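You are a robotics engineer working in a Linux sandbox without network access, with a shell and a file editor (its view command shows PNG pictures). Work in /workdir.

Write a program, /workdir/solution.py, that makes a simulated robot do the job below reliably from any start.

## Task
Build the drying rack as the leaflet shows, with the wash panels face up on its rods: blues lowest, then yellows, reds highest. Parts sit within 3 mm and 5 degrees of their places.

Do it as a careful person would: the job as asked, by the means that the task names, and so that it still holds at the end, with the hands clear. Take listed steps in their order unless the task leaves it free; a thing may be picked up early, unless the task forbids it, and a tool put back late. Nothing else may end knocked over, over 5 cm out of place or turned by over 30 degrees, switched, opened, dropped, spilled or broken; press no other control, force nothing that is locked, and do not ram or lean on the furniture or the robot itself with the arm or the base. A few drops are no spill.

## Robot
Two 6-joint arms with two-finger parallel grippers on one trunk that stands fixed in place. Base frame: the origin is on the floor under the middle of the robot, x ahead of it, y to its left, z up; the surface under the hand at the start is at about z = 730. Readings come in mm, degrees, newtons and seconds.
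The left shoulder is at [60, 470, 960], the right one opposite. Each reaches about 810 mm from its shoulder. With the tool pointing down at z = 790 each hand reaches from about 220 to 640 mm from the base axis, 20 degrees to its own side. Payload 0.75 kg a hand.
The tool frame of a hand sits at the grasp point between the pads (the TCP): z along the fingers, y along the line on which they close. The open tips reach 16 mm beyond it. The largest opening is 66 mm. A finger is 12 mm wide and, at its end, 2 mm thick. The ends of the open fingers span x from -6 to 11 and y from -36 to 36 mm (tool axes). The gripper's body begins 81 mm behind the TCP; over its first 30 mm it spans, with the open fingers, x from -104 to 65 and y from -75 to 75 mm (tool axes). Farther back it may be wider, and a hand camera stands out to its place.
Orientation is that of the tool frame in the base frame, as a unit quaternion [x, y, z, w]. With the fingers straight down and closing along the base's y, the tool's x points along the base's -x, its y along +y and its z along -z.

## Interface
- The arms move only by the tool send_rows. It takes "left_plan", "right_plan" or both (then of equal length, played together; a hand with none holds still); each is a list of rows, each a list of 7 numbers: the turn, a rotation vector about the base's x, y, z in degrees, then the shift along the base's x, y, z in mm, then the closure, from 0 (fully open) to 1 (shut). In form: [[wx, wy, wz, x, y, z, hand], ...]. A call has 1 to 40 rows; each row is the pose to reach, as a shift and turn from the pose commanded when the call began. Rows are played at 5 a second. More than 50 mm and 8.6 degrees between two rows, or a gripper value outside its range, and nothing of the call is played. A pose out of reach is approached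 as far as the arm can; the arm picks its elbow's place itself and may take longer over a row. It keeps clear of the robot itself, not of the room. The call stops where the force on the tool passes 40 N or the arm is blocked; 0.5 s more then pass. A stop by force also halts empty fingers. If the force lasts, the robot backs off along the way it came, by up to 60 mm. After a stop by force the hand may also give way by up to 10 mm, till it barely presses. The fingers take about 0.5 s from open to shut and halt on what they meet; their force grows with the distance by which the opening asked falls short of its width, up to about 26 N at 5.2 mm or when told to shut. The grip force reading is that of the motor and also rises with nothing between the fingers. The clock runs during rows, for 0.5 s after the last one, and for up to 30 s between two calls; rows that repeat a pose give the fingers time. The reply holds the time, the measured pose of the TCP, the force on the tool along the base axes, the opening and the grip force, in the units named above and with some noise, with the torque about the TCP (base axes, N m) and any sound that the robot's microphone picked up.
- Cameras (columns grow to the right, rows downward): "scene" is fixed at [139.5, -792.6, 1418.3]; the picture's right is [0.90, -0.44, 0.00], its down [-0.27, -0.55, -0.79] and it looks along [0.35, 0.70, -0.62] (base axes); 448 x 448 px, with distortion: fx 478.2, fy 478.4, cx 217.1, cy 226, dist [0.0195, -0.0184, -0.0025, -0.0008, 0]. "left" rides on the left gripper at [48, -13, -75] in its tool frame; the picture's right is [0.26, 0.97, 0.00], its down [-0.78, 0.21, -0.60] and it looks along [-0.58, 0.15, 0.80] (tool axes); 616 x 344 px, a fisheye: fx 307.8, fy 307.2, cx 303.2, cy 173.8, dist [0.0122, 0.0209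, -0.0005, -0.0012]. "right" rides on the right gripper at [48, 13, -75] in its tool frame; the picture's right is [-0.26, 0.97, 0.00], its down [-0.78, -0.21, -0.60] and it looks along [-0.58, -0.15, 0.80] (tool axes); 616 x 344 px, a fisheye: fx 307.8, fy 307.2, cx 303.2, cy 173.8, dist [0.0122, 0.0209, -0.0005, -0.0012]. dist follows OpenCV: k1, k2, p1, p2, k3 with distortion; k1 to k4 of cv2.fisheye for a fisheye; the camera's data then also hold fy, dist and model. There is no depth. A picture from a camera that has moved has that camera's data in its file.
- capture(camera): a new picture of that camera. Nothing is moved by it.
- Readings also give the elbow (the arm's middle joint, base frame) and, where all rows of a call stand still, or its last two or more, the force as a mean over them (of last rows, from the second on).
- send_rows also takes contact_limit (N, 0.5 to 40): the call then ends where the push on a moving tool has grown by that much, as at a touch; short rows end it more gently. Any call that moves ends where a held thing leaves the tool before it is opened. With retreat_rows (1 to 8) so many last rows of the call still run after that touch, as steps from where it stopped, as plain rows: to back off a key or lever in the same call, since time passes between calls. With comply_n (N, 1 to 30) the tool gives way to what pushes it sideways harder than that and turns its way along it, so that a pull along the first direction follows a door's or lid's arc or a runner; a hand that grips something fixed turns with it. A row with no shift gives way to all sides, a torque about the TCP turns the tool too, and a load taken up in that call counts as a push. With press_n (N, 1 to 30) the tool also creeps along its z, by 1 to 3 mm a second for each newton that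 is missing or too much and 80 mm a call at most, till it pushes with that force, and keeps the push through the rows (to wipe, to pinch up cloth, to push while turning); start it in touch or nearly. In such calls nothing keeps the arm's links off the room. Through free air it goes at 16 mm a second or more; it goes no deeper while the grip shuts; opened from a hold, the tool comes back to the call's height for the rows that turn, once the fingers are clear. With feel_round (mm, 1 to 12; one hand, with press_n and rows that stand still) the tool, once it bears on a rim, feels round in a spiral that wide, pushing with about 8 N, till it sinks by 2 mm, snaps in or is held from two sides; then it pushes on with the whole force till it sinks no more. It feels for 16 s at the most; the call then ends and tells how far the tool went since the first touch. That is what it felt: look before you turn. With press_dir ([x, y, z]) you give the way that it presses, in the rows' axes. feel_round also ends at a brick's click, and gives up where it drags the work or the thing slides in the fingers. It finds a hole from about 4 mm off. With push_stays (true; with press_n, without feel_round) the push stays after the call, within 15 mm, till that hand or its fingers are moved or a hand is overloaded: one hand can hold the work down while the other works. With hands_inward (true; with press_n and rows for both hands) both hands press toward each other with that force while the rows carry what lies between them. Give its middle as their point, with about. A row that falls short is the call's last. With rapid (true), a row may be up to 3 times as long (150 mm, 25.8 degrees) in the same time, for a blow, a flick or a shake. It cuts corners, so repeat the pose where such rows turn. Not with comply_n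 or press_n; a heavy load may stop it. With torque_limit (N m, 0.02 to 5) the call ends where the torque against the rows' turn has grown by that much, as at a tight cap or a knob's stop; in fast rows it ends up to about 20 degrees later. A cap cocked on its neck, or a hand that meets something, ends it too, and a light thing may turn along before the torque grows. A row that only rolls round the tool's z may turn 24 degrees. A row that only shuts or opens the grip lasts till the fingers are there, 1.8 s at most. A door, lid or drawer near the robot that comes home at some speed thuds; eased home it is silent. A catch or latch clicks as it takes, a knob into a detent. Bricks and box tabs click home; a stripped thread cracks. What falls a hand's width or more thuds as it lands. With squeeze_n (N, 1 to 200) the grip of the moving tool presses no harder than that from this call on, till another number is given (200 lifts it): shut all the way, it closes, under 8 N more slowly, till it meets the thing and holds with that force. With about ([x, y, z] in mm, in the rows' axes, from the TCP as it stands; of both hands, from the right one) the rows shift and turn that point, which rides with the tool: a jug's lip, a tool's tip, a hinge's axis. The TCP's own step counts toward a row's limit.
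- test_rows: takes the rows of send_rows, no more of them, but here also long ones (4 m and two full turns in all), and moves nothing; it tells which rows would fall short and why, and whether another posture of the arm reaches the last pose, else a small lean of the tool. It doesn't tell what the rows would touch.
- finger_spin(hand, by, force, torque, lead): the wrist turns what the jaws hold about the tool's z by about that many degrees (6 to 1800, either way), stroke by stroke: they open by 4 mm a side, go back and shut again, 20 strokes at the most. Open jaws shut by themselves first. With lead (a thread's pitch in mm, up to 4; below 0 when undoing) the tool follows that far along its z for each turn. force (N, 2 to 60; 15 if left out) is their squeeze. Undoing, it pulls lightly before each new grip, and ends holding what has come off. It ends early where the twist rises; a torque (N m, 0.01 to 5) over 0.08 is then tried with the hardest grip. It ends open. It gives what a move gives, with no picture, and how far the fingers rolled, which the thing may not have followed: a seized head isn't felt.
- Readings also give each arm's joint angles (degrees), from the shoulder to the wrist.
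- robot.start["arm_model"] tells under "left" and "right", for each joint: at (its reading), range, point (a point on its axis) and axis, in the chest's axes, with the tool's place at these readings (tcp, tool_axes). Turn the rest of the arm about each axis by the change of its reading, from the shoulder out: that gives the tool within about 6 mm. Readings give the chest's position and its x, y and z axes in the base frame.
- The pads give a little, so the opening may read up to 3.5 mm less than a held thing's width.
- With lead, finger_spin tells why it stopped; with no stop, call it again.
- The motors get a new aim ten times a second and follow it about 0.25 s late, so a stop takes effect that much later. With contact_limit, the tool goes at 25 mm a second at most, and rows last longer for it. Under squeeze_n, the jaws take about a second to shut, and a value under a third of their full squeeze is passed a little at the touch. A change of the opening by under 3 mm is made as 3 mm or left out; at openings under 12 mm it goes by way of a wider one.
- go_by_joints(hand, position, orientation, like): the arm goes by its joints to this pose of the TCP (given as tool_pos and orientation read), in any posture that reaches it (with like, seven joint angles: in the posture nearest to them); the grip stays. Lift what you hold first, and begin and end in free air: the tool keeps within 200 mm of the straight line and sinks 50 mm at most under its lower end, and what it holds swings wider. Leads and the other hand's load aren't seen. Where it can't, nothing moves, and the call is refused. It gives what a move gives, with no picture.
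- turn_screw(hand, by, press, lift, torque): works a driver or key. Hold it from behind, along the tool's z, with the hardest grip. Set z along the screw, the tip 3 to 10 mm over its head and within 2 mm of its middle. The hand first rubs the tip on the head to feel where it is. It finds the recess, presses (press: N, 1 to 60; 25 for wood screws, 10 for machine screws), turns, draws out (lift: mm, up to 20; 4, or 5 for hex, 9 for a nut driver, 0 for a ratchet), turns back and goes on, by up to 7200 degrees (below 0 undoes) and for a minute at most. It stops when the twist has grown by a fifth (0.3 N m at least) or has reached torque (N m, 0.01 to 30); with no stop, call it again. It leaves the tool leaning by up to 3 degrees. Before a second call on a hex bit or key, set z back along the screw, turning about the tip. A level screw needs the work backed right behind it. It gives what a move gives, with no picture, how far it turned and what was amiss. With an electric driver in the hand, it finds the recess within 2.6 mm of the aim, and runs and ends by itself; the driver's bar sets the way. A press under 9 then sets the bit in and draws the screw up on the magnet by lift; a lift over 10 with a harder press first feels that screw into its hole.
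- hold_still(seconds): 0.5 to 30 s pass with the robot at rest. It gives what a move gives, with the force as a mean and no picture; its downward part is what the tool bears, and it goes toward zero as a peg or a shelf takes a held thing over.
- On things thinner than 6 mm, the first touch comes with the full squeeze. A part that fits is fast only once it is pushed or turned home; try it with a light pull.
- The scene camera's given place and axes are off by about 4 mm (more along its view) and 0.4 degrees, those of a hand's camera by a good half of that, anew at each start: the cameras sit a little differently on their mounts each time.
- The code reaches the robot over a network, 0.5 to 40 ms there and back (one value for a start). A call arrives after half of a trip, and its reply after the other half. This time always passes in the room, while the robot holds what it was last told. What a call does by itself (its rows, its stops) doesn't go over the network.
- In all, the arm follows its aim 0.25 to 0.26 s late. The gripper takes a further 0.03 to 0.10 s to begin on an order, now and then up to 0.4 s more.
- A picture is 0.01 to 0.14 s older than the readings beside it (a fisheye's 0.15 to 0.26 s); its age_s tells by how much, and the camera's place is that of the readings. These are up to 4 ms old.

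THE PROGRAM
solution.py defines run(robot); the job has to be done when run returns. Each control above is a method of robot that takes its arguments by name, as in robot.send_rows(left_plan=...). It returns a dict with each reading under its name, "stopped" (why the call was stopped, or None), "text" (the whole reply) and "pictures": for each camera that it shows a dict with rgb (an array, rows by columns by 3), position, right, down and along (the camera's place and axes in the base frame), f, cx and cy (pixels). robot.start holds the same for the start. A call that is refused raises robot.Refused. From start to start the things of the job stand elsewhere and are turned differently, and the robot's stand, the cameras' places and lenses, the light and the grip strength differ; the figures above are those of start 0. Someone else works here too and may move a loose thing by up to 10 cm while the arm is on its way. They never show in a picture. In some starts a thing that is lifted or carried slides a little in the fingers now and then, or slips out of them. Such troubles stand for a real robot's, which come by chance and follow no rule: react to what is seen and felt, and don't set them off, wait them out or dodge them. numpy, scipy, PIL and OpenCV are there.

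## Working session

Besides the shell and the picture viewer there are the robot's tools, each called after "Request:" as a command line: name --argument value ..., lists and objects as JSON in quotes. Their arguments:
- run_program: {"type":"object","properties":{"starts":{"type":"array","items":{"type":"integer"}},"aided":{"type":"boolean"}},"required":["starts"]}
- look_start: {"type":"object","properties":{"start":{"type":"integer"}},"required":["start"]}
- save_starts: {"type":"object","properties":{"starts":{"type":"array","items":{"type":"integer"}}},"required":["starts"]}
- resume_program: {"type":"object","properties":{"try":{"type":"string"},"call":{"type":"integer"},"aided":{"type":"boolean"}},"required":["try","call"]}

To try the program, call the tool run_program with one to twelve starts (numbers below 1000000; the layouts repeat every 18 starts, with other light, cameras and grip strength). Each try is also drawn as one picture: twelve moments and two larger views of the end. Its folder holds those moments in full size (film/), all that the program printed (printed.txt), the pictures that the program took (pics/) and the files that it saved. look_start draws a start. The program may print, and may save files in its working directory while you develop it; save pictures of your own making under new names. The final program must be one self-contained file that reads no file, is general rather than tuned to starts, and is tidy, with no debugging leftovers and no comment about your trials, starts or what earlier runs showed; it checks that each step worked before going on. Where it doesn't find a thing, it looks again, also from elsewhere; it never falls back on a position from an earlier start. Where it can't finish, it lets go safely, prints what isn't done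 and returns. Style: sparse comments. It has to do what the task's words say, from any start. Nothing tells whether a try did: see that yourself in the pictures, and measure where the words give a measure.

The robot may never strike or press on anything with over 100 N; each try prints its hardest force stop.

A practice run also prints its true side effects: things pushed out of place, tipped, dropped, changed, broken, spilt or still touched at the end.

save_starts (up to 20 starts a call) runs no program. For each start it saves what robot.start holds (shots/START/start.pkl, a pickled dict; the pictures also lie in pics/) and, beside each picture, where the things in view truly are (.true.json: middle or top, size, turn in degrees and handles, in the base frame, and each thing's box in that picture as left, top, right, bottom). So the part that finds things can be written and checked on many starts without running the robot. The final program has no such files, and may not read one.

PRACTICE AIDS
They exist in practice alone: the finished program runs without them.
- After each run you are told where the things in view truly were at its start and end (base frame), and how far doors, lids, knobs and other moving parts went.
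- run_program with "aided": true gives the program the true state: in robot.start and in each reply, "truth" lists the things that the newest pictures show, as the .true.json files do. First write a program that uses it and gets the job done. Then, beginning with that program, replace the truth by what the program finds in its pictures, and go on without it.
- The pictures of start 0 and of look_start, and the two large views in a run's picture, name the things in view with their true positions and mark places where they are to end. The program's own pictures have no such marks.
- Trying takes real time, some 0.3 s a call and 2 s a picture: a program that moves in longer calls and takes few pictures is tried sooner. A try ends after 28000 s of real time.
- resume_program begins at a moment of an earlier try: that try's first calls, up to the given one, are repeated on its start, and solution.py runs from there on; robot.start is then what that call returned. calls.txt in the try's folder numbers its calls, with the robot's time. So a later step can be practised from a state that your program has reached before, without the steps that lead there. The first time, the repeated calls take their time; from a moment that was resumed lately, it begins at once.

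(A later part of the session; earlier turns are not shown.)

```bash
cd /workdir && cat s/i_build.py
```

```text
# ---------------------------------------------------------------- the job

# Tool poses of the left hand for the first look: x, y, z, yaw, tilt, lean. The right hand mirrors them.
SURVEY = np.array([(340, 140, 970, 0, 0, 0), (420, 120, 930, 0, -18, 0), (430, 150, 930, -60, -5, 0),
                   (400, 70, 910, -10, 20, 15), (330, 170, 920, -90, -15, 0), (300, 60, 920, 20, -20, -15),
                   (320, 280, 920, 0, -22, 0), (480, 260, 920, -10, -20, 0), (400, 280, 920, 65, -5, 0),
                   (460, 440, 920, 0, -18, 0), (310, 460, 930, 10, -10, 10), (480, 430, 920, -75, 10, 0)])
PARK = np.array([300, 330, 970, 0, 0, 0])
# Parts are let go this high above their places: the soft arm would shake the rack if it touched it.
FALL = {SIDE: PEG_HEIGHT + 4.5, CAP: PEG_HEIGHT + 4.5, ROD: NOTCH_DEPTH + 2, PANEL: 4.5}
# The axes along which nothing guides a part, and where to aim next if it misses the pegs.
LOOSE = {SIDE: np.zeros(3), CAP: np.zeros(3), ROD: Y, PANEL: X + Y}
DITHER = np.array([0 * X, 0 * X, 1.5 * X, -1.5 * X, 3 * X, -3 * X])


def mirrored(arm, row):
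    x, y, z, *turn = row * [1, arm.side, 1, arm.side, 1, arm.side]
    return hand_pose((x, y, z), *turn)


class Slot:
    """A place on the rack, in the base's frame."""

    def __init__(self, shape, x, y, z, yaw=0, colour=None, below=None):
        self.shape, self.local, self.colour, self.below = shape, pose((x, y, z), rot(Z * yaw)), colour, below

    def __str__(self):
        x, y, z = self.local[:3, 3]
        where = ('far' if x > 0 else 'near') if self.shape is ROD else 'left' if y > 0 else 'right'
        return f'the {where} {self.colour + " " if self.colour else ""}{self.shape.name}, {z:.0f} mm up'

    def takes(self, part):
        return part.shape is self.shape and part.colour == self.colour

    def miss(self, local):
        """How far a pose in the base's frame is from this place."""
        if self.shape is ROD:
            axis = local[:3, 0] * np.sign(local[1, 0])
            return np.r_[local[:3, 3] - self.local[:3, 3], angle(Y, axis) * unit(np.cross(Y, axis))]
        return min((gap(T, self.local) for T in local @ symmetries(self.shape)), key=lambda d: norm(d[3:]))

    def fits(self, local, leeway):
        miss = self.miss(local)
        loose = miss[:3] * LOOSE[self.shape]
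        return norm(loose) < leeway and norm(miss[:2] - loose[:2]) < 4 and abs(miss[2]) < 2.2 and norm(miss[3:5]) < 2 and abs(miss[5]) < 3.5


def leaflet_steps():
    steps, stacks = [], [None, None]
    for level, colours in enumerate((('ultramarine', 'phthalo'), ('gamboge', 'lemon'), ('scarlet', 'rose'), None)):
        floor = BASE_HEIGHT + level * SIDE_HEIGHT
        stacks = [Slot(SIDE if colours else CAP, 0, y, floor, below=below) for y, below in zip((STACK_Y, -STACK_Y), stacks)]
        steps.append(stacks)
        if colours:
            axis = floor + SIDE_HEIGHT - NOTCH_DEPTH + ROD_RADIUS
            steps.append([Slot(ROD, x, 0, axis, 90) for x in (NOTCH_X, -NOTCH_X)])
            steps.append([Slot(PANEL, 0, y, axis + ROD_RADIUS, colour=c) for y, c in zip((PANEL_Y, -PANEL_Y), colours)])
    return steps


class Stuck(Exception):
    """The job can't go on."""


class Builder:
    def __init__(self, robot):
        self.arms = [Arm(robot, 'left', 1), Arm(robot, 'right', -1)]
        self.table, self.steps = Table(self.arms), leaflet_steps()
        self.slots = [slot for step in self.steps for slot in step]
        self.move, self.lost = None, []

    # ------------------------------------------------------------ moving

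    def outline(self, arm):
        hand = hand_points(round(arm.opening))
        return np.vstack([hand, apply(arm.load.local, arm.load.shape.skin)]) if arm.load else hand

    def above(self, arm, T, margin=Terrain.TRAVEL, points=None):
        """The lowest pose from T upward that keeps this margin."""
        room = self.table.terrain().room(T[None], self.outline(arm) if points is None else points)[0, margin]
        return arm.within_reach(raised(T, max(0, -room)))

    def travel(self, arm, T):
        """Up, across as low as is safe, and down; the other arm makes way first."""
        for other in self.arms:
            if other is not arm and norm(gap(other.meant, mirrored(other, PARK))) > 20:
                self.cross(other, mirrored(other, PARK))
        self.cross(arm, T)

    def cross(self, arm, T):
        start, terrain, points = arm.meant, self.table.terrain(), self.outline(arm)
        for extra in range(0, 200, 10):
            height = max(start[2, 3], T[2, 3]) + extra
            a, b = (arm.within_reach(raised(P, height - P[2, 3])) for P in (start, T))
            path = arm.arc(arm.joints(a), arm.joints(b), 10)
            if terrain.room(np.array([arm.pose_at(q) for q in path]), points)[:, Terrain.TRAVEL].min() >= 0 or height > 990:
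                break
        up = arm.line(start, a, 25) + [arm.joints(a)] if height > start[2, 3] + 3 else []
        down = [path[-1]] + arm.line(b, T, 22) if height > T[2, 3] + 3 else []
        arm.play(up + arm.arc(arm.joints(a), path[-1], 30) + down + [arm.joints(T)] * 2)
        arm.learn()

    # ------------------------------------------------------------ looking

    def survey(self, rows):
        views = []
        for arm in self.arms:
            for row in rows:
                self.travel(arm, self.above(arm, mirrored(arm, row)))
                views.append(self.table.picture(arm))
        return views

    def look_at(self, point, earlier, square_to=None):
        """A picture of this point, from another direction than the earlier views, and square to an axis if one is given."""
        terrain, found, yaws = self.table.terrain(), [], range(-120, 121, 30) if square_to is None else range(-48, 49, 6)
        seen_from = np.array([view.camera()[:3, 3] - point for view in earlier] or [-Z])
        screens = [thing for thing in self.table.things if thing.holder not in self.arms
                   and not inside(apply(inv(thing.T), point), thing.shape.body, 3).any()]
        for arm in [arm for arm in self.arms if arm.load] or self.arms:
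            lens = LENS * [1, arm.side, 1]
            poses = np.array([hand_pose(point, yaw, tilt) @ pose(unit(lens) * far - lens)
                              for yaw, tilt, far in grid(yaws, range(-28, 22, 7), (160, 190, 240, 290))])
            cost = arm.strain(poses) + np.where(terrain.room(poses, self.outline(arm))[:, Terrain.TRAVEL] < 0, np.inf, 0)
            eyes = apply(poses, [lens])[:, 0] - point
            cost += np.maximum(norm(eyes, axis=1), 190 if square_to is None else 0) / 25 + angle(eyes, Z) / 15
            cost += np.maximum(0, 40 - angle(eyes[:, None], seen_from).min(1)) / 3 + norm(poses[:, :3, 3] - arm.T[:3, 3], axis=1) / 200
            cost += 4 * sum(hidden(None, point + X * dx, eyes + point, screens) for dx in (-4, 0, 4))
            cost += 0 if square_to is None else np.abs(angle(eyes, square_to) - 88) / 1.5
            found.append((cost.min(), arm, poses[cost.argmin()]))
        cost, arm, T = min(found, key=lambda entry: entry[0])
        if not np.isfinite(cost):
            return []
        self.travel(arm, T)
        return [self.look(arm)]

    def look(self, arm):
        view = self.table.picture(arm)
        self.table.align(view)
        log('  look', view.number, arm.name, view.slack, self.table.base.offset[[0, 1, 5]], *['%s%d/%d' % (t.shape.name[0], 100 * s @ c / c.sum(), c.sum()) for t in self.table.things for s, c in [support(t, [view], self.table.things)] if c.sum() > 20])  # dev
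        VIEWS.append((view, [(t, t.local, t.holder) for t in self.table.things]))  # dev
        return view

    def take_stock(self):
        table = self.table
        for attempt in range(3):
            views = self.survey(SURVEY + np.array([12, -12, 8, 8, 0, 0]) * attempt)
            if table.calibrate(views):
                break
        else:
            raise Stuck('the base was not found')
        doubtful = table.find_all(views, table.area())
        table.refine(views)
        table.find_leaflet(views)
        for arm in self.arms:
            arm.blur = 1.2
        for _ in range(2):
            for point in doubtful:
                views += self.look_at(point, views[-2:])
            doubtful = table.find_all(views, table.area())
        table.name_panels(views)
        table.note_stands()

    def search(self, shape, point):
        """Looks for a missing part at this point, then around it, then everywhere; says whether it turned up."""
        table, views, places = self.table, [], [point, point, point]
        log('search', shape.name, point)  # dev
        for turn, radius in enumerate((150, 230, 230, 1000)):
            area = np.clip(point[:2] + [[-radius], [radius]], *table.area())
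            for place in places if turn < 3 else []:
                views += self.look_at(place, views)
            views += self.survey(SURVEY) if turn == 3 else []
            if turn == 1:
                for part in self.near(point, loose_only=True):
                    if self.seen(part, views) is False:
                        self.lose(part)
            count = len(table.things)
            places = table.find(shape, views, area, table.rests(shape, area), True)[:2] if views else []
            SEARCHES.append((len(REC), shape, area, list(views), [(t.shape, t.T) for t in table.things[:count]]))  # dev
            for part in table.things[count:]:
                table.name_panels(views)
                neighbours = dict.fromkeys(self.near(point) + self.near(part.middle))
                self.inspect(part, [other for other in neighbours if other is not part], views[-3:])
            if len(table.things) > count:
                return True
            places += [point * [1, 1, 0] + Z * MAT_Z + rot(Z * (a + 45 * turn)) @ X * 90 for a in (0, 120, 240)]
        return False

    def near(self, point, loose_only=False):
        """The parts around a point that a falling thing may have hit."""
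        exposed = [] if loose_only else self.exposed()
        return [part for part in self.table.things[2:] if (part in exposed or not self.slot_of(part))
                and norm((apply(part.T, part.shape.skin) - point)[:, :2], axis=1).min() < 80]

    def lose(self, part):
        self.table.things.remove(part)
        self.lost.append((part.shape, part.middle))

    def seen(self, part, views):
        """Refits a part if the views bear it out; None if they show too little of it."""
        start, things, offset = part.local, self.table.things, 0
        if part.shape is ROD and part.holder:
            centred = shifted(start, -Y * start[1, 3])
            offset = rod_offset(part.holder.T @ centred, views, [thing for thing in things if thing is not part])
            fit(part, [start if offset is None else centred @ pose(X * offset)], IN_NOTCH, views, things)
        elif fit(part, [start], RESTING, views, things).min() < 0.65:
            fit(part, [shifted(start, d) for d in grid((0, -4, 4), (0, -4, 4), [0])], RESTING, views, things)
        if part.shape is CAP and len(views) > 1 and not self.slot_of(part):
            fit_roll(part, views, things)
        verdict = True if part.shape is ROD and part.holder and self.table.pinned(part) else borne_out([part], views, things)
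        verdict = None if verdict and offset is None else verdict
        log('  seen', part.shape.name, verdict, 100 * support(part, views, things)[0], support(part, views, things)[1], gap(part.local, start), part.local[:3, 3])  # dev
        if not verdict:
            part.local = start
        elif not part.holder:
            self.table.lift_out(part)
        return verdict

    def check_base(self, views):
        """Finds the base again if it has been moved; says whether it was in its place."""
        table, fresh = self.table, []
        if borne_out(table.rack(), views, table.things) is not False:
            return True
        log('base amiss')  # dev
        for turn in range(6):
            fresh += self.look_at(table.base.middle + rot(Z * 72 * turn) @ X * 70 * (turn > 0), fresh)
            if turn and table.find_base(fresh):
                return False
        raise Stuck('the base was lost')

    def inspect(self, part, neighbours=(), views=()):
        """Checks where a part is and that its neighbours have stayed, from more sides while there is doubt."""
        table, views, doubtful = self.table, list(views), [part, *neighbours]
        for turn in range(3):
            first, earlier = doubtful[0], list(views)
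            if first.shape is ROD:
                for outward in (-first.T[:3, 0], first.T[:3, 0]):
                    views += self.look_at(first.middle + outward * 103, earlier, outward)
            else:
                views += self.look_at(first.middle, earlier)
            if not self.check_base(views):
                views = self.look_at(first.middle, [])
            if part.holder:
                table.align_to_rack(views, first)
            verdicts = {other: self.seen(other, views) for other in doubtful}
            doubtful = [other for other, verdict in verdicts.items()
                        if verdict is False or (other.holder or other.shape is CAP) and not self.slot_of(other) and turn == 0
                        or verdict is None and (other is part or other.shape is ROD and part.shape in (PANEL, ROD))]
            if not doubtful:
                return
        for other in doubtful:
            if verdicts[other] is False:
                self.lose(other)

    def measure_load(self, move, view):
        """Refits the held part, which may have slid down or swung between the pads."""
        part, things = move.part, self.table.things
        if part.shape is ROD:
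            return
        start, (down, doubt) = part.local, move.play()
        shares = fit(part, [move.held], doubt, [view], things, (4, 3, 2))
        if shares[support(part, [view], things)[1] > 12].min(initial=1) < 0.72:
            starts = [shifted(about(PADS, Y * pitch) @ move.held, down * drop) for drop, pitch in grid((0, 3, 6, 9), (0, -5, 5, -11, 11))]
            shares = fit(part, [part.local, start] + starts, doubt, [view], things, (7, 5, 4, 3, 2))
            if borne_out([part], [view], things) is not True:
                part.local = start
        log('  in hand', 100 * shares, support(part, [view], self.table.things)[1], gap(move.arm.T @ part.local, move.arm.T @ move.held))  # dev

    def held_amiss(self, move, view):
        """Whether the part sits clearly further along the fingers than meant: it was moved just before the grip."""
        part, things = move.part, self.table.things
        if part.shape is ROD:
            return False
        start, plain = part.local, evidence(part, [view], things)
        starts = [move.held @ pose(X * (apply(inv(move.held), PADS)[0, 0] - x)) for x in span(part.shape.low[0], part.shape.high[0], 4)]
        shares = fit(part, [start] + starts, move.play(2)[1], [view], things, (4, 3, 2))
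< truncated lines 276-350 >
... final = self.plan([move.part], move.slot, berths, move.origin[1]).put(move)
            if cost < (25 if move.direct else 9):
                break
        log('  to', final, cost, T[:3, 3])  # dev
        return (release @ inv(move.part.local), T, final) if np.isfinite(cost) else (*move.origin, False)

    def hover(self, arm, tool, tolerance):
        """Settles at a pose, after a trial a little higher up; says whether the hand came close to it."""
        self.travel(arm, raised(tool, 20))
        arm.settle(raised(tool, 5), 4)
        arm.settle(tool, tolerance)
        return norm(gap(tool, arm.T)[:3]) < 3

    def set_down(self, arm, tool):
        self.hover(arm, self.above(arm, tool, Terrain.SWAY), 1.5)
        arm.slide(self.above(arm, tool, Terrain.TOUCH, hand_points(round(arm.opening) + 8)), 5)

    def put_back(self, move):
        self.set_down(move.arm, move.origin[0])
        T = move.origin[1] @ pose(X * (inv(move.held) @ move.part.local)[0, 3])
        self.release(move.arm, move.grasp.opening)
        move.part.set(T)

    def drop_onto_pegs(self, move, T):
        """Lets the part fall between barely opened fingers; takes it up again if it has stayed on the pegs."""
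        arm, part = move.arm, move.part
        aloft = raised(part.T, T[2, 3] + PEG_HEIGHT - part.T[2, 3])
        arm.grip(move.grasp.width + 4.5, 4)
        view, before = self.look(arm), part.T
        starts = [T, aloft] + [raised(aloft, -4) @ pose(R=rot(Y * pitch)) for pitch in (-4.5, 4.5)]
        fit(part, [inv(arm.T) @ start for start in starts], (1.5, 1, 1, 1, 1, 1), [view], self.table.things, (7, 5, 4, 3, 2))
        log('  caged', gap(part.T, T), 100 * support(part, [view], self.table.things)[0], support(part, [view], self.table.things)[1])  # dev
        if gap(part.T, T)[2] < 3:
            return True
        stands = part.T
        arm.slide(raised(arm.meant, gap(stands, before)[2]), 3)
        part.local = inv(arm.T) @ stands
        return not self.lift(move)

    def put(self, move):
        """Brings the held part to its slot, or to a berth: on the way, or if it won't go in."""
        arm, part, shape = move.arm, move.part, move.part.shape
        for attempt in range(len(DITHER) + 1):
            move.slot = move.slot if attempt < len(DITHER) else None
            self.travel(arm, self.above(arm, self.destination(move)[0] @ pose(SIGHT * -100)))
            view = self.look(arm)
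            self.measure_load(move, view)
            self.check_base([view])
            tool, T, final = self.destination(move)
            if not final:
                self.set_down(arm, raised(tool, FALL[PANEL] * (T[2, 3] > MAT_Z + SIDE_HEIGHT)))
                break
            # A panel runs on a little the way that tilted fingers point.
            lead = 1.2 * tool[:3, 2] / tool[2, 2] * (X + Y) if shape is PANEL else DITHER[attempt] * (shape is not ROD)
            if not self.hover(arm, shifted(tool, lead + Z * FALL[shape]), 0.65):
                continue
            log('  put', gap(part.T, T))  # dev
            if LOOSE[shape].any() or self.drop_onto_pegs(move, T):
                T = shifted(T, (gap(part.T, T)[:3] - lead) * LOOSE[shape])
                break
        self.release(arm, move.grasp.opening)
        neighbours = self.exposed() if final else []
        part.set(T, self.table.base if final else None)
        part.leeway, part.tries = LEEWAY[shape] - max(0, 0.5 - 0.2 * part.tries), part.tries + final
        self.inspect(part, [other for other in neighbours if other is not part])
        log('  placed', move.slot.miss(inv(self.table.base.T) @ part.T) if final else part.middle)  # dev

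    def push_pose(self, rod, end, narrow):
        """The best cost, arm and pose from which an opening finger brings this end of a rod to its place."""
        target, found = rod.holder.T @ pose(rod.local[:3, 3] * [1, 0, 1] + end * ROD.high[0] * Y), []
        turns = np.array([pose(R=rot(-Y * tilt) @ rot(-X * end * lean) @ DOWN) for tilt, lean in grid(span(-10, 50, 10), span(26, 46, 5))])
        for arm, distance in itertools.product(self.arms, (15, 10, 6)):
            opening = min(round(narrow + 2.3 * (abs(rod.local[1, 3]) + distance)), 56)
            poses = target @ turns @ pose(Z * 1.5 - TIP + end * (opening / 2 + 2) * Y)
            cost = awkwardness(arm, poses @ pose(end * 4 * Y), opening - 8, self.table.terrain(rod)) + 30 / distance
            found.append((cost.min(), arm, poses[cost.argmin()]))
        return min(found, key=lambda entry: entry[0])

    def push_rod(self, rod, slot):
        """Slides a rod back along its notches with the back of an opening finger, which is steadier than the arm."""
        base, narrow = self.table.base, 13
        offset = slot.miss(inv(base.T) @ rod.T)[1]
        rod.set(base.T @ shifted(slot.local, Y * offset), base)
        end = np.sign(offset)
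        cost, arm, T = self.push_pose(rod, end, narrow)
        log('push', str(slot), offset, cost, arm.name)  # dev
        if not np.isfinite(cost) or rod.tries > 8:
            rod.leeway = 2.7
            return False
        hover, arm.asked, rod.tries = self.above(arm, T, Terrain.SWAY, hand_points(narrow)), narrow, rod.tries + 1
        self.travel(arm, self.above(arm, hover, points=hand_points(WIDE)))
        reached = self.reach_down(arm, hover, T, 0.8)
        if reached:
            self.look(arm)
            shut, wide = end * apply(inv(base.T) @ arm.T, TIP - end * np.outer([2, 2 + WIDE / 2], Y))[:, 1] - ROD.high[0] - arm.overrun
            for short in np.arange(int(abs(offset) / 1.4), -1, -1) * 3.2:
                arm.grip(WIDE * shut / (shut - wide) - short, 2)
            log('  pushed', arm.asked, arm.opening, gap(arm.T, T))  # dev
            rod.local = slot.local
        self.release(arm, narrow)
        self.inspect(rod, [part for part in self.exposed() if part.shape in (ROD, PANEL) and part is not rod])
        arm.overrun -= reached * np.clip(0.6 * end * rod.local[1, 3], -1, 1.5)
        log('  rod at', rod.local[1, 3])  # dev
        return True

    def recover(self, arm, move):
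        """After a stop: puts down what is still held, or finds what has fallen and checks what it may have hit."""
        part, table = arm.load, self.table
        if part and arm.opening > move.grasp.width - 5:
            arm.slide(arm.within_reach(raised(arm.T, 30)), 8)
        else:
            self.release(arm, max(arm.opening, 30))
        if move and move.arm.load:
            self.put(move)
        elif part:
            floor = np.median(table.terrain(part).under(apply(part.T, part.shape.skin))[:, 0])
            part.set(raised(part.T, floor + 10 - part.middle[2]))
            self.lose(part)

    # ------------------------------------------------------------ deciding

    def slot_of(self, part):
        local = inv(self.table.base.T) @ part.T
        return next((slot for slot in self.slots if slot.takes(part) and slot.fits(local, part.leeway)), None)

    def filled(self):
        """The parts that sit in their slots, by slot."""
        slots = {self.slot_of(part): part for part in self.table.things[2:] if part.holder not in self.arms}
        return {slot: slots[slot] for slot in self.slots if slot in slots}

    def exposed(self):
        return list(self.filled().values())[-4:]

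    def goal(self, slot):
        below = self.filled().get(slot.below)
        return below.T @ pose(Z * SIDE_HEIGHT) if below else self.table.base.T @ slot.local

    def plan(self, parts, slot, with_berths, start):
        table, shape, berths = self.table, parts[0].shape, []
        terrain = table.terrain(parts[0] if slot and len(parts) == 1 else None)
        tipping = shape is CAP and start[2, 2] < 0.7
        if with_berths:
            yaws = range(-60, 61, 15) if shape is PANEL else range(0, 360, 30) if tipping else range(0, 180, 15)
            berths += table.berths(shape, terrain, bool(slot), UPRIGHT, yaws)
            if shape is SIDE or tipping:
                berths += table.berths(shape, terrain, bool(slot), LYING, range(0, 360, 30))[::2]
            if slot and shape is PANEL:
                berths += table.perches(slot.local[2, 3], terrain)
            berths += [(self.goal(other), 0) for step in self.steps if slot in step and shape is ROD
                       for other in step if other is not slot and other not in self.filled()]
        berths = [(T, penalty) for T, penalty in berths if slot or norm((T - start)[:2, 3]) > 110]
        if not berths and not slot:
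            raise Stuck('no free place on the mat')
        return Plan(self.arms, shape, self.goal(slot) if slot else None, berths, terrain, tipping)

    def next_move(self, step):
        """The slot to work on and the parts that may go there; a stray part on the rack goes first."""
        table, filled = self.table, self.filled()
        for slot, part in filled.items():
            part.set(table.base.T @ nudged(slot.local, slot.miss(inv(table.base.T) @ part.T) * [1, 1, 0, 0, 0, 1]), table.base)
            part.leeway = max(part.leeway, LEEWAY[part.shape])
        due = self.slots[:self.slots.index(step[-1]) + 1]
        strays = [part for part in table.things[2:] if table.on_rack(part) and self.slot_of(part) not in due]
        waiting = [slot for slot in step if slot not in filled]
        if strays:
            part = max(strays, key=lambda part: part.middle[2])
            free = [slot for slot in waiting if slot.takes(part) and not any(
                inside(apply(inv(self.goal(slot)) @ other.T, other.shape.skin), slot.shape.body, 2).any()
                for other in strays if other is not part)]
            return min(free, key=lambda slot: norm(self.goal(slot)[:3, 3] - part.middle), default=None), [part]
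        slot = waiting[0]
        taken = [filled.get(other) for other in self.slots[:self.slots.index(slot)]]
        return slot, [part for part in table.things[2:] if slot.takes(part) and part not in taken]

    def choose(self, slot, parts, avoid):
        """The easiest move, if any, that brings one of these parts toward the slot, or with no slot out of the way."""
        parts = [part for part in parts if not self.table.pinned(part)]
        if not parts:
            return None
        if parts[0].shape is CAP:
            parts = [part for part in parts if part.T[2, 2] > 0.7] or parts
        for berths in (False, True) if slot else (True,):
            plan = self.plan(parts, slot, berths, parts[0].T)
            # The parts nearest to the rack go first, to leave room around it.
            cost, move = min((plan.pick(part, self.table.terrain(part), avoid) for part in parts),
                             key=lambda entry: entry[0] + min(norm(entry[1].part.middle - self.table.base.middle), 270) / 25)
            if cost < 16:
                break
        move.slot = slot
        log('plan', str(slot), cost, move.direct, move.arm.name, 'from', move.part.middle, 'grasp', gap(move.grasp.pose, pose(R=DOWN)), move.grasp.opening)  # dev
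        return move if np.isfinite(cost) else None

    def make_room(self, parts, avoid):
        """A move that clears away something that hems these parts in."""
        movable = [other for other in self.table.things[2:] if not self.slot_of(other)] + self.exposed()[-1:]
        points = np.vstack([apply(part.T, part.shape.skin) for part in parts])
        distances = {other: norm(apply(other.T, other.shape.skin)[:, None] - points, axis=2).min()
                     for other in movable if other not in parts}
        for other in sorted(distances, key=distances.get)[:3]:
            if distances[other] < 60 and (move := self.choose(None, [other], avoid)):
                return move
        raise Stuck(f'a {parts[0].shape.name} is out of reach')

    def advance(self, step, avoid):
        """Finds what is missing, or else makes one move."""
        if self.lost:
            shape, point = self.lost.pop(0)
            if len(self.table.parts(shape)) < PARTS[shape]:
                self.search(shape, point)
            return
        for rod, slot in itertools.product(self.table.parts(ROD), self.slots):
            slid = slot.takes(rod) and slot not in self.filled() and slot.fits(inv(self.table.base.T) @ rod.T, 12)
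            if slid and (self.push_rod(rod, slot) or slot in self.filled()):
                return
        slot, parts = self.next_move(step)
        if not parts:
            if not self.search(slot.shape, self.table.base.middle):
                raise Stuck(f'a {slot.shape.name} was not found')
            return
        move = self.move = self.choose(slot, parts, avoid) or self.make_room(parts, avoid)
        avoid.append((move.arm, move.grasp))
        if not self.pick(move):
            return
        view = self.look(move.arm)
        self.measure_load(move, view)
        if len(avoid) < 4 and self.held_amiss(move, view):
            self.put_back(move)
            self.inspect(move.part)
        else:
            self.put(move)
            if norm(move.part.T[:3, 3] - move.origin[1][:3, 3]) > 8:
                avoid.clear()

    def build(self):
        self.take_stock()
        rounds, avoid, stopped, unchecked = {}, [], None, [step for step in self.steps if step[0].shape is ROD]
        while (step := next((step for step in self.steps if not self.filled().keys() >= set(step)), None)) or unchecked:
            current = (step or unchecked[0])[0]
            rounds[current] = rounds.get(current, 0) + 1
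            if rounds[current] > 30:
                raise Stuck('the parts would not sit')
            try:
                if stopped:
                    self.recover(stopped, self.move)
                    stopped = None
                elif step:
                    self.advance(step, avoid)
                else:
                    # The rods slide easily, so they are measured once more at the end.
                    first, *others = [self.filled()[slot] for slot in unchecked.pop(0)]
                    self.inspect(first, others)
            except Halted as halt:
                stopped = halt.arm

    def finish(self):
        """Puts back what is still held, and takes the hands away."""
        for arm in self.arms:
            for attempt in range(3):
                try:
                    if arm.load and arm.opening > 3:
                        self.put_back(self.move)
                    if arm.load:
                        self.release(arm, self.move.grasp.opening)
                    self.cross(arm, mirrored(arm, PARK))
                    break
                except Halted:
                    continue


def run(robot):
    builder = Builder(robot)
    try:
        builder.build()
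    except (Stuck, Halted, robot.Refused) as reason:
        filled = builder.filled() if builder.table.base else {}
        print(f'Stopped: {reason}. Not in place:', '; '.join(str(slot) for slot in builder.slots if slot not in filled))
    builder.finish()
```

```bash
cd /workdir && sed -n 274,352p s/i_build.py
```

```text
        starts = [move.held @ pose(X * (apply(inv(move.held), PADS)[0, 0] - x)) for x in span(part.shape.low[0], part.shape.high[0], 4)]
        shares = fit(part, [start] + starts, move.play(2)[1], [view], things, (4, 3, 2))
        log('  scan', (inv(start) @ part.local)[0, 3], evidence(part, [view], things) - plain, 100 * shares)  # dev
        if abs((inv(start) @ part.local)[0, 3]) > 6 and evidence(part, [view], things) > plain + 9 and shares.min() > 0.48:
            return True
        part.local = start
        return False

    # ------------------------------------------------------------ handling

    def pick(self, move):
        arm, part, grasp = move.arm, move.part, move.grasp
        part.local = part.local @ move.symmetry
        self.travel(arm, self.above(arm, raised(part.T @ move.lean @ grasp.pose @ pose(Z * -25), 40)))
        before, view = part.T, self.look(arm)
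        if not self.seen(part, [view]):
            self.inspect(part)
            if part not in self.table.things or norm(gap(part.T, before)) > 6:
                return False
        T = raised(part.T @ move.lean @ grasp.pose, -grasp.press)
        arm.asked = grasp.opening
        top = apply(part.T, part.shape.body.reshape(-1, 3))[:, 2].max()
        hover = raised(T, max(self.above(arm, T, Terrain.SWAY, hand_points(grasp.opening))[2, 3] - T[2, 3], top + 3 - apply(T, TIP)[0, 2]))
        self.travel(arm, raised(hover, 15))
        if self.reach_down(arm, hover, T, grasp.leeway):
            move.origin = arm.T, part.T
            if self.lift(move):
                return True
        self.release(arm, grasp.opening)
        return False

    def lift(self, move):
        """Shuts the fingers and lifts the part, if it is between them."""
        arm, part, grasp = move.arm, move.part, move.grasp
        arm.grip(0, 5)
        log('  gripped', arm.opening, gap(part.T @ grasp.pose, arm.T))  # dev
        if not -4.5 < arm.opening - grasp.width < 2:
            return False
        # The pads centre the part and square it to the hand.
        contact = grasp.contact
        nominal = inv(grasp.pose) @ contact
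        shift = gap(inv(arm.T) @ part.T @ contact, nominal) * [1, 0, 1, 0, 1, 0]
        move.held = nudged(nominal, shift) @ inv(contact)
        part.holder, part.local, arm.load = arm, move.held, part
        arm.slide(arm.within_reach(raised(arm.T, 30)), 8)
        return True

    def reach_down(self, arm, hover, T, tolerance):
        """Lowers the open fingers to T; says whether they got there."""
        lead = np.zeros(3)
        for attempt in range(4):
            arm.settle(shifted(hover, lead * [1, 1, 0]), 1.3 * tolerance)
            arm.slide(shifted(T, lead), 6)
            miss = gap(T, arm.T)[:3]
            log('  down', gap(T, arm.T))  # dev
            if norm(miss) < tolerance * (2.7 + 0.3 * attempt):
                return True
            lead = np.clip(lead + 0.7 * miss, -4, 4)
            arm.slide(hover, 8)
        return False

    def release(self, arm, opening):
        part, arm.load = arm.load, None
        if part:
            part.set(part.T)
            part.since = self.table.pictures + 1
        arm.grip(opening, 4)
        if abs(arm.T[2, 1]) > 0.75:
            arm.slide(arm.meant @ pose(Z * -20), 4)
        arm.slide(arm.within_reach(raised(arm.meant, 28)), 8)
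        self.cross(arm, self.above(arm, arm.meant, points=hand_points(WIDE)))
        arm.asked = WIDE

    def destination(self, move):
        """The tool's pose at the held part's next place, that place, and whether it is its slot."""
        for berths in (False, True) if move.slot else (True,):
            cost, release, T, final = self.plan([move.part], move.slot, berths, move.origin[1]).put(move)
            if cost < (25 if move.direct else 9):
                break
```

```bash
cd /workdir && cat s/c_shapes.py s/d_view.py
```

```text
# ---------------------------------------------------------------- shapes: long along x, origin at the bottom (a rod: on its axis)

class Shape:
    """Boxes for hiding and collisions; edge samples (point, tangent, two face normals) for the pictures."""

    def __init__(self, name, boxes, edges=(), rounds=(), pegs=(), step=4.0, tone=0, slop=0.0, contrast=1.0):
        self.name, self.tone, self.slop, self.contrast = name, tone, slop, np.array(contrast)
        self.rounds = list(rounds) + list(pegs)
        self.body = np.array(boxes, float)
        self.boxes = np.array(list(boxes) + [(p - [r, r, 0], q + [r, r, 1.5]) for p, q, r in pegs], float)
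        self.low, self.high = self.body[:, 0].min(0), self.body[:, 1].max(0)
        self.middle, self.radius = (self.low + self.high) / 2, norm(self.high - self.low) / 2 + 6
        self.step = step
        self.samples = np.array([(point, unit(q - p), n1, n2) for p, q, n1, n2 in edges
                                 for point in along(p, q, step)]).reshape(-1, 4, 3)
        point, tangent, n1, n2 = self.samples.transpose(1, 0, 2)
        self.top = np.stack([point, tangent, n1 + n2 - Z])[:, point[:, 2] > self.high[2] - 0.01]
        self.corners = np.array([grid(*box.T) for box in self.boxes])

    def skin(self):
        return np.vstack([box_points(*box, 9) for box in self.boxes])

    def outline(self, eye):
        """Points, tangents and outward directions (zero at creases) of the edges that face the eye."""
        point, tangent, n1, n2 = self.samples.transpose(1, 0, 2)
        front1, front2 = ((eye - point) * n1).sum(1) > 0, ((eye - point) * n2).sum(1) > 0
        found = [np.stack([point, tangent, (n1 + n2) * (front1 != front2)[:, None]], 1)[front1 | front2]]
        for p, q, r in self.rounds:
            axis = unit(q - p)
            view = eye - p - axis * ((eye - p) @ axis)
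            sine = min(r / (norm(view) + 1e-6), 0.99)
            points = along(p, q, self.step)
            for side in (-1, 1):
                out = unit(view) * sine + side * np.cross(axis, unit(view)) * np.sqrt(1 - sine ** 2)
                found.append(np.stack(np.broadcast_arrays(points + r * out, axis, out), 1))
        return np.vstack(found).transpose(1, 0, 2)


def along(p, q, step):
    n = max(1, round(norm(q - p) / step))
    return p + (q - p) * ((np.arange(n) + 0.8) / (n + 0.6))[:, None]


def box_points(low, high, step):
    points = grid(*[span(a, b, step) for a, b in zip(low, high)])
    return points[((points == low) | (points == high)).any(1)]


def prism_edges(profile, half):
    """Edges of an anticlockwise x-z profile drawn out along y."""
    corners = np.insert(np.array(profile, float), 1, 0, axis=1)
    ends = np.roll(corners, -1, 0)
    normals = unit(np.cross(Y, ends - corners))
    edges = [(p + side * half * Y, q + side * half * Y, n, side * Y)
             for p, q, n in zip(corners, ends, normals) for side in (-1, 1)]
    return edges + [(p - half * Y, p + half * Y, n, m) for p, n, m in zip(corners, normals, np.roll(normals, 1, 0))]


def ring_edges(centre, axis, radius, count):
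    spoke = unit(np.cross(axis, Y))
    corners = [centre + radius * rot(axis * a) @ spoke for a in np.linspace(0, 360, count + 1)]
    return [(p, q, axis, unit(p + q - 2 * centre)) for p, q in zip(corners, corners[1:])]


def block(name, x, y, z, feet=0, marks=(), **more):
    edges = prism_edges([(-x, feet), (x, feet), (x, z), (-x, z)], y)
    return Shape(name, [((-x, -y, 0), (x, y, z))], edges + list(marks), **more)


def peg(x, y, z):
    return np.array([x, y, z]), np.array([x, y, z + PEG_HEIGHT - 1.5]), 4.0


def side_shape():
    top, floor, inner, outer = SIDE_HEIGHT, SIDE_HEIGHT - NOTCH_DEPTH, NOTCH_X - 5.5, NOTCH_X + 5.5
    right = [(65, 0), (65, top), (outer, top), (outer, floor), (inner, floor), (inner, top)]
    boxes = [((-65, -8, 0), (65, 8, floor))]
    boxes += [((a, -8, floor - 1), (b, 8, top)) for a, b in ((-65, -outer), (-inner, inner), (outer, 65))]
    return Shape('side', boxes, prism_edges(right + [(-x, z) for x, z in right[::-1]], 8),
                 pegs=[peg(x, 0, top) for x in (-PEG_X, PEG_X)])


def rod_shape():
    ends = [X * x for x in (-106, 106)]
    rims = ring_edges(ends[0], -X, 4.7, 24) + ring_edges(ends[1], X, 4.7, 24)
    return Shape('rod', [((-106, -4.3, -4.3), (106, 4.3, 4.3))], rims, rounds=[(*ends, 4.4)], slop=0.9, contrast=(0.75, 0.62))


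def panel_shape():
    paint = np.insert([(-54.5, -22.4), (45.5, -22.4), (45.5, 22.4), (-54.5, 22.4)], 2, PANEL_HEIGHT, axis=1)
    return block('panel', 58, 26, PANEL_HEIGHT, marks=[(p, q, Z, Z) for p, q in zip(paint, np.roll(paint, -1, 0))])


def toward_margin(points):
    """For points on the edges of a panel's face: the way to its white margin."""
    on_rim = (np.abs(points[:, :2]) > PANEL.high[:2] - 0.1).any(1)
    return points * [1, 1, 0] * (np.where(on_rim, -1, 1) * (points[:, 2] > PANEL_HEIGHT - 0.1))[:, None]


MAT_HEIGHT, BASE_HEIGHT, SIDE_HEIGHT, CAP_HEIGHT, PANEL_HEIGHT, PEG_HEIGHT = 12.0, 17.5, 36.0, 18.0, 3.0, 10.0
PEG_X, NOTCH_X, NOTCH_DEPTH, ROD_RADIUS, STACK_Y, PANEL_Y = 52.0, 28.0, 11.0, 5.0, 90.0, 36.0
MAT_Z = TABLE_Z + MAT_HEIGHT
MAT = block('mat', 164, 429, MAT_HEIGHT, step=10, tone=-1)
BASE = block('base', 70, 110, BASE_HEIGHT, feet=2, step=5, tone=1,
             pegs=[peg(x, y, BASE_HEIGHT) for x in (-PEG_X, PEG_X) for y in (-STACK_Y, STACK_Y)])
SIDE, ROD, PANEL, CAP = side_shape(), rod_shape(), panel_shape(), block('cap', 65, 8, CAP_HEIGHT)
LEAFLET_WIDTH, LEAFLET_LEAN = 420, 22.0
LEAFLET = Shape('leaflet', [((np.tan(np.radians(LEAFLET_LEAN)) * z - 12, -LEAFLET_WIDTH / 2 - 15, 0), (240, LEAFLET_WIDTH / 2 + 15, z))
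                            for z in range(20, 300, 20)])
BODY = Shape('body', [((0, -700, 0), (183, 700, 841))])
# What rods and panels first lie on, and how high it holds them.
STANDS = {ROD: (Shape('cradles', [((x - 7, -11, -11), (x + 7, 11, 0)) for x in (-80, 80)]), 6.5),
          PANEL: (Shape('bars', [((x - 5, -28, -10), (x + 5, 28, 0)) for x in (-38, 38)]), 10.0)}

# Cross-sections of a finger: z, x from, x to, and y from, y to beyond half the opening.
FINGER = np.array([(16.5, -3.5, 9.5, 0, 2), (-30, -20, 20, 3, 22.5), (-45, -25, 24, 4, 27.5),
                   (-58, -29, 30, 4.5, 30.5), (-76, -29, 29, 4.5, 32)])


def finger_points(opening, step, grow=0.0):
    """Points round each cross-section: finger, section, point, xyz."""
    z = span(FINGER[0, 0], FINGER[-1, 0], step)
    x0, x1, y0, y1 = [np.interp(-z, -FINGER[:, 0], FINGER[:, k])[:, None] + grow * (-1) ** k for k in range(1, 5)]
    u, v = np.array([p for p in grid(span(0, 1, 0.2), span(0, 1, 0.34)) if 0 in p or 1 in p]).T
    points = np.stack(np.broadcast_arrays(x0 + u * (x1 - x0), opening / 2 + y0 + v * (y1 - y0), z[:, None] + grow), -1)
    return np.stack([points, points * [1, -1, 1]])


@functools.lru_cache(None)
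def hand_points(opening):
    fingers = finger_points(opening, 8).reshape(-1, 3)
    fingers = fingers[np.unique(np.round(fingers / [7, 5, 1]), axis=0, return_index=True)[1]]
    tips = grid(span(*FINGER[0, 1:3], 7), np.outer([-1, 1], [opening / 2, opening / 2 + 2]).ravel(), [TIP[2]])
    return np.vstack([tips, fingers, HAND_SKIN])


TIP, PADS, LENS, SIGHT = np.array([(3, 0, 16.5), (3, 0, 11.5), (48, -13, -75), (-0.58, 0, 0.81)])
HAND = np.array([((-30, -76, -110), (30, 76, -72)), ((40, -25, -93), (66, 25, -69)),
                 ((-112, -22, -150), (-40, 22, -89)), ((-45, -45, -230), (45, 45, -110))], float)
HAND_SKIN = np.vstack([box_points(*box, step) for box, step in zip(HAND, (15, 13, 20, 30))])
# ---------------------------------------------------------------- pictures

# Doubt about a pose: along and about x, y and z, or else as six nudges.
LEVEL, RESTING, IN_NOTCH = (3, 3, 0.05, 0.05, 0.05, 3), (2, 2, 0.4, 0.3, 0.3, 1.5), (0.3, 0.01, 0.1, 0.05, 0.05, 0.1)
FREE = (4, 4, 3, 3, 3, 3)
# How far from its slot a part may seem to lie, so that it truly is within 3 mm.
LEEWAY = {SIDE: 2.5, CAP: 2.5, PANEL: 2.5, ROD: 2.1}


class Thing:
    """Something on the table, on the base or in a hand, whose pose the pictures refine."""

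    def __init__(self, shape, T, doubt=LEVEL):
        self.shape, self.local, self.doubt = shape, T, doubt
        self.offset = np.zeros(6)
        self.holder = self.colour = None
        self.since, self.tries, self.leeway = 0, 0, LEEWAY.get(shape)

    @property
    def T(self):
        return self.holder.T @ self.local if self.holder else self.local

    @property
    def middle(self):
        return apply(self.T, self.shape.middle)[0]

    def set(self, T, holder=None):
        self.local, self.holder, self.offset = inv(holder.T) @ T if holder else T, holder, np.zeros(6)

    def nudge(self, d):
        self.local = nudged(self.local, d)


class View:
    """One picture of a hand camera, with the arm's posture."""

    def __init__(self, arm, picture, number):
        self.arm, self.q, self.number = arm, arm.q, number
        self.f, self.c = np.array([picture['f'], picture['fy']]), np.array([picture['cx'], picture['cy']])
        self.dist = picture['dist']
        axes = rot(rotvec(np.stack([picture['right'], picture['down'], picture['along']], 1)))
        self.mount = inv(arm.chain.forward(self.q)) @ pose(picture['position'], axes)
        self.slack, self.offset, self.doubt = np.zeros(6), np.zeros(6), np.repeat([0.4, 0.12], 3)
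        image = cv2.GaussianBlur(picture['rgb'].astype(np.float32), (0, 0), 0.8)
        self.image = (image * 256).astype(np.uint16)
        self.size = np.array(image.shape[1::-1])
        self.clear = np.ones(image.shape[:2], np.uint8)
        lens = inv(self.mount @ arm.mount_error())
        fingers = finger_points(arm.opening, 3, grow=arm.blur)
        fingers[..., 1] += np.sign(fingers[..., 1]) * 0.16 * np.maximum(fingers[..., 0] - 10, 0)
        for finger in fingers:
            for piece in np.concatenate([finger[1:], finger[:-1]], 1):
                seen = apply(lens, piece)
                if seen[:, 2].max() > 0:
                    cv2.fillConvexPoly(self.clear, cv2.convexHull(self.project(seen).astype(np.int32)), 0)

    def nudge(self, d):
        self.slack = self.slack + d

    def tool(self):
        return nudged(self.arm.calibrated(self.q), self.slack)

    def camera(self):
        return self.tool() @ self.mount @ self.arm.mount_error()

    def project(self, P):
        r = np.hypot(P[..., 0], P[..., 1]) + 1e-9
        a = np.arctan2(r, P[..., 2])
        b, k = np.minimum(a * a, 2.5), self.dist
        return P[..., :2] * (a * (1 + b * (k[0] + b * (k[1] + b * (k[2] + b * k[3])))) / r)[..., None] * self.f + self.c

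    def pixel(self, uv):
        u = np.clip(uv + 0.5, 0, self.size - 1).astype(np.intp)
        return u[..., 1], u[..., 0]

    def shows(self, uv):
        return ((uv > 2) & (uv < self.size - 3)).all(-1) & (self.clear[self.pixel(uv)] > 0)

    def sample(self, uv):
        uv = uv.astype(np.float32)
        return cv2.remap(self.image, uv, None, cv2.INTER_LINEAR, borderMode=cv2.BORDER_REPLICATE).astype(np.float32) / 256

    def match(self, uv, normal, reach, tone, greed):
        """Distance along each normal to the likeliest edge (NaN for none); a tone asks for a light or dark inside."""
        step = max(0.5, reach / 10)
        s = np.arange(-reach - 2 * step, reach + 2.01 * step, step)
        line = uv[:, None] + normal[:, None] * s[:, None]
        profile = sum(self.sample(line + k * normal[:, None, ::-1] * [1, -1]) for k in (-1.5, 0, 1.5)) / 3
        change = profile[:, 2:] - profile[:, :-2]
        slope = norm(change, axis=2) * (tone[:, None] * change.sum(2) <= 0)
        before, here, after = slope[:, :-2], slope[:, 1:-1], slope[:, 2:]
        peak = (here >= before) & (here > after) & (here > 2 + 0.02 * profile[:, 2:-2].max(2))
        peak &= self.shows(line[:, 2:-2])
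        score = peak * here ** greed * np.exp(-(s[2:-2] / reach) ** 2)
        best = np.arange(len(uv)), score.argmax(1)
        bend = np.minimum(before[best] - 2 * here[best] + after[best], -1e-6)
        distance = s[2:-2][best[1]] + step * (before[best] - after[best]) / (2 * bend)
        return np.where(score[best] > 0, distance, np.nan)


class Edges:
    """The edges of a thing that a view should show."""

    def __init__(self, view, thing, others, top_only=False):
        self.view, self.thing = view, thing
        camera, T = view.camera(), placed(thing, view)
        eye, lens = camera[:3, 3], inv(camera)
        point, tangent, out = thing.shape.top if top_only else thing.shape.outline(apply(inv(T), eye)[0])
        point, tangent, out = apply(T, point), tangent @ T[:3, :3].T, out @ T[:3, :3].T
        keep = view.shows(view.project(apply(lens, point)))
        blockers = {thing, *others} if thing.shape is SIDE else {*others} - {thing}
        keep[keep] = ~hidden(view, eye, point[keep], blockers)
        self.point, seen = point[keep], apply(lens, point[keep])
        self.uv = view.project(seen)
        self.flow = np.stack([view.project(seen + 0.1 * axis) - self.uv for axis in camera[:3, :3]], 2) * 10
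        self.normal = unit(np.einsum('nij,nj->ni', self.flow, tangent[keep]))[:, ::-1] * [1, -1]
        self.pull = np.einsum('ni,nij->nj', self.normal, self.flow)
        # Close to the lens, distances count in larger units than pixels.
        scale = np.where((self.pull * out[keep]).sum(1) < 0, -1, 1) * np.maximum(norm(self.pull, axis=1) / 2.8, 1)
        self.normal, self.pull = self.normal * scale[:, None], self.pull / scale[:, None]
        self.lengthwise = np.abs(tangent[keep] @ T[:3, 0]) > 0.9
        self.slop = thing.shape.slop * norm(self.pull, axis=1) * self.lengthwise
        self.tone, self.greed = np.full(len(self), thing.shape.tone * top_only), 1.0 if top_only else 0.5
        if thing.shape is PANEL:
            self.tone = -np.sign((self.pull * (toward_margin(apply(inv(T), self.point)) @ T[:3, :3].T)).sum(1))

    def __len__(self):
        return len(self.point)

    def match(self, reach):
        return self.view.match(self.uv, self.normal, reach + self.slop.mean(), self.tone, self.greed)

    def hits(self):
        return np.abs(self.match(2.5)) < 1.1 + self.slop if len(self) else np.zeros(0, bool)

    def jacobian(self, origin):
        """Pixels along the normals for a nudge of the thing about the origin."""
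        return np.c_[self.pull, np.radians(np.cross(self.point - origin, self.pull))]


def placed(thing, view):
    return view.tool() @ thing.local if view and thing.holder is view.arm else thing.T


def hidden(view, eye, points, things):
    covered = np.zeros(len(points), bool)
    rays = points - eye
    length = (rays * rays).sum(1)
    for thing in things:
        if view and thing.since > view.number:
            continue
        T = placed(thing, view)
        middle = T[:3, :3] @ thing.shape.middle + T[:3, 3] - eye
        share = np.clip(rays @ middle / length, 0, 1)
        near = np.flatnonzero(norm(rays * share[:, None] - middle, axis=1) < thing.shape.radius)
        if len(near):
            inset = np.array([1, -1])[:, None] * (0.2 if thing.shape is not MAT else 1.5)
            cuts = (thing.shape.body + inset - (eye - T[:3, 3]) @ T[:3, :3]) / (rays[near] @ T[:3, :3] + 1e-9)[:, None, None]
            enter, leave = cuts.min(2).max(2), cuts.max(2).min(2)
            covered[near] |= ((enter < leave) & (enter < 1) & (leave > 0)).any(1)
    return covered


def in_sight(view, thing):
    camera = view.camera()
    middle = apply(inv(camera) @ placed(thing, view), thing.shape.middle)[0]
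    distance = norm(middle)
    return (thing.since <= view.number and distance < 330 + thing.shape.radius
            and (distance < thing.shape.radius or angle(middle, Z) < 66 + np.degrees(np.arcsin(thing.shape.radius / distance))))


def adjust(unknowns, views, things, others, reaches):
    """Fits the unknowns (arms, views, things) to the things' edges in the views, with a narrowing reach in pixels."""
    pairs = [(view, thing) for view in views for thing in things if in_sight(view, thing)]
    spread = block_diag(*[u.doubt if np.ndim(u.doubt) == 2 else np.diag(u.doubt) for u in unknowns])
    prior = np.linalg.inv(spread.T @ spread)
    ends = np.cumsum([len(u.offset) for u in unknowns])
    slot = {u: np.arange(end - len(u.offset), end) for u, end in zip(unknowns, ends)}
    for reach in reaches:
        information, push = prior.copy(), -prior @ np.concatenate([u.offset for u in unknowns])
        for view, thing in pairs:
            edges = Edges(view, thing, others, top_only=reach > 6 and thing.shape.tone != 0)
            blocks = [(slot[u], J) for u, J in sensitivities(edges) if u in slot] if len(edges) > 5 else []
            if not blocks:
                continue
            distance = edges.match(reach)
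            good, scale = np.isfinite(distance), max(0.6, reach / 4) + edges.slop
            group = edges.lengthwise[good].astype(int)
            weight = 1 / (scale ** 2 + distance ** 2)[good] / (1 + np.bincount(group, minlength=2)[group] / 20)
            index, J = np.concatenate([b[0] for b in blocks]), np.hstack([b[1][good] for b in blocks])
            information[np.ix_(index, index)] += (J.T * weight) @ J
            push[index] += (J.T * weight) @ distance[good]
        step = np.linalg.solve(information, push)
        for u in unknowns:
            u.nudge(step[slot[u]])
            u.offset = u.offset + step[slot[u]]


def sensitivities(edges):
    view, thing, arm = edges.view, edges.thing, edges.view.arm
    tool, camera = view.tool(), view.camera()
    own = edges.jacobian(placed(thing, view)[:3, 3])
    if thing.holder is arm:
        return [(thing, own @ np.kron(np.eye(2), tool[:3, :3]))]
    hand = -edges.jacobian(tool[:3, 3])
    joints = hand @ arm.chain.jacobian(view.q + arm.error[:6], tool[:3, 3] - arm.error[6:9])
    mount = -edges.jacobian(camera[:3, 3]) @ np.kron(np.eye(2), camera[:3, :3])
    blocks = [(view, hand), (arm, np.c_[joints, hand[:, :3], mount])]
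    if thing.holder:
        below = thing.holder.T
        return blocks + [(thing, own @ np.kron(np.eye(2), below[:3, :3])), (thing.holder, edges.jacobian(below[:3, 3]))]
    return blocks + [(thing, own)]


def support(thing, views, others):
    """The shares of a thing's lengthwise and crosswise edges that the views bear out, and how many they show."""
    hits, counts = np.zeros(2), np.zeros(2)
    for edges in (Edges(view, thing, others) for view in views if in_sight(view, thing)):
        hit = edges.hits()
        hits += hit[edges.lengthwise].sum(), hit[~edges.lengthwise].sum()
        counts += edges.lengthwise.sum(), (~edges.lengthwise).sum()
    return (hits / thing.shape.contrast + 1) / (counts + 2), counts


def evidence(thing, views, others):
    """How much of the pictures speaks for a pose; edges that fall on each other count once."""
    total = 0
    for edges in (Edges(view, thing, others) for view in views if in_sight(view, thing)):
        cells, hit = (edges.uv // 5) @ [1, 1000], edges.hits()
        total += len(set(cells[hit])) - 0.5 * len(set(cells[~hit]))
    return total
```

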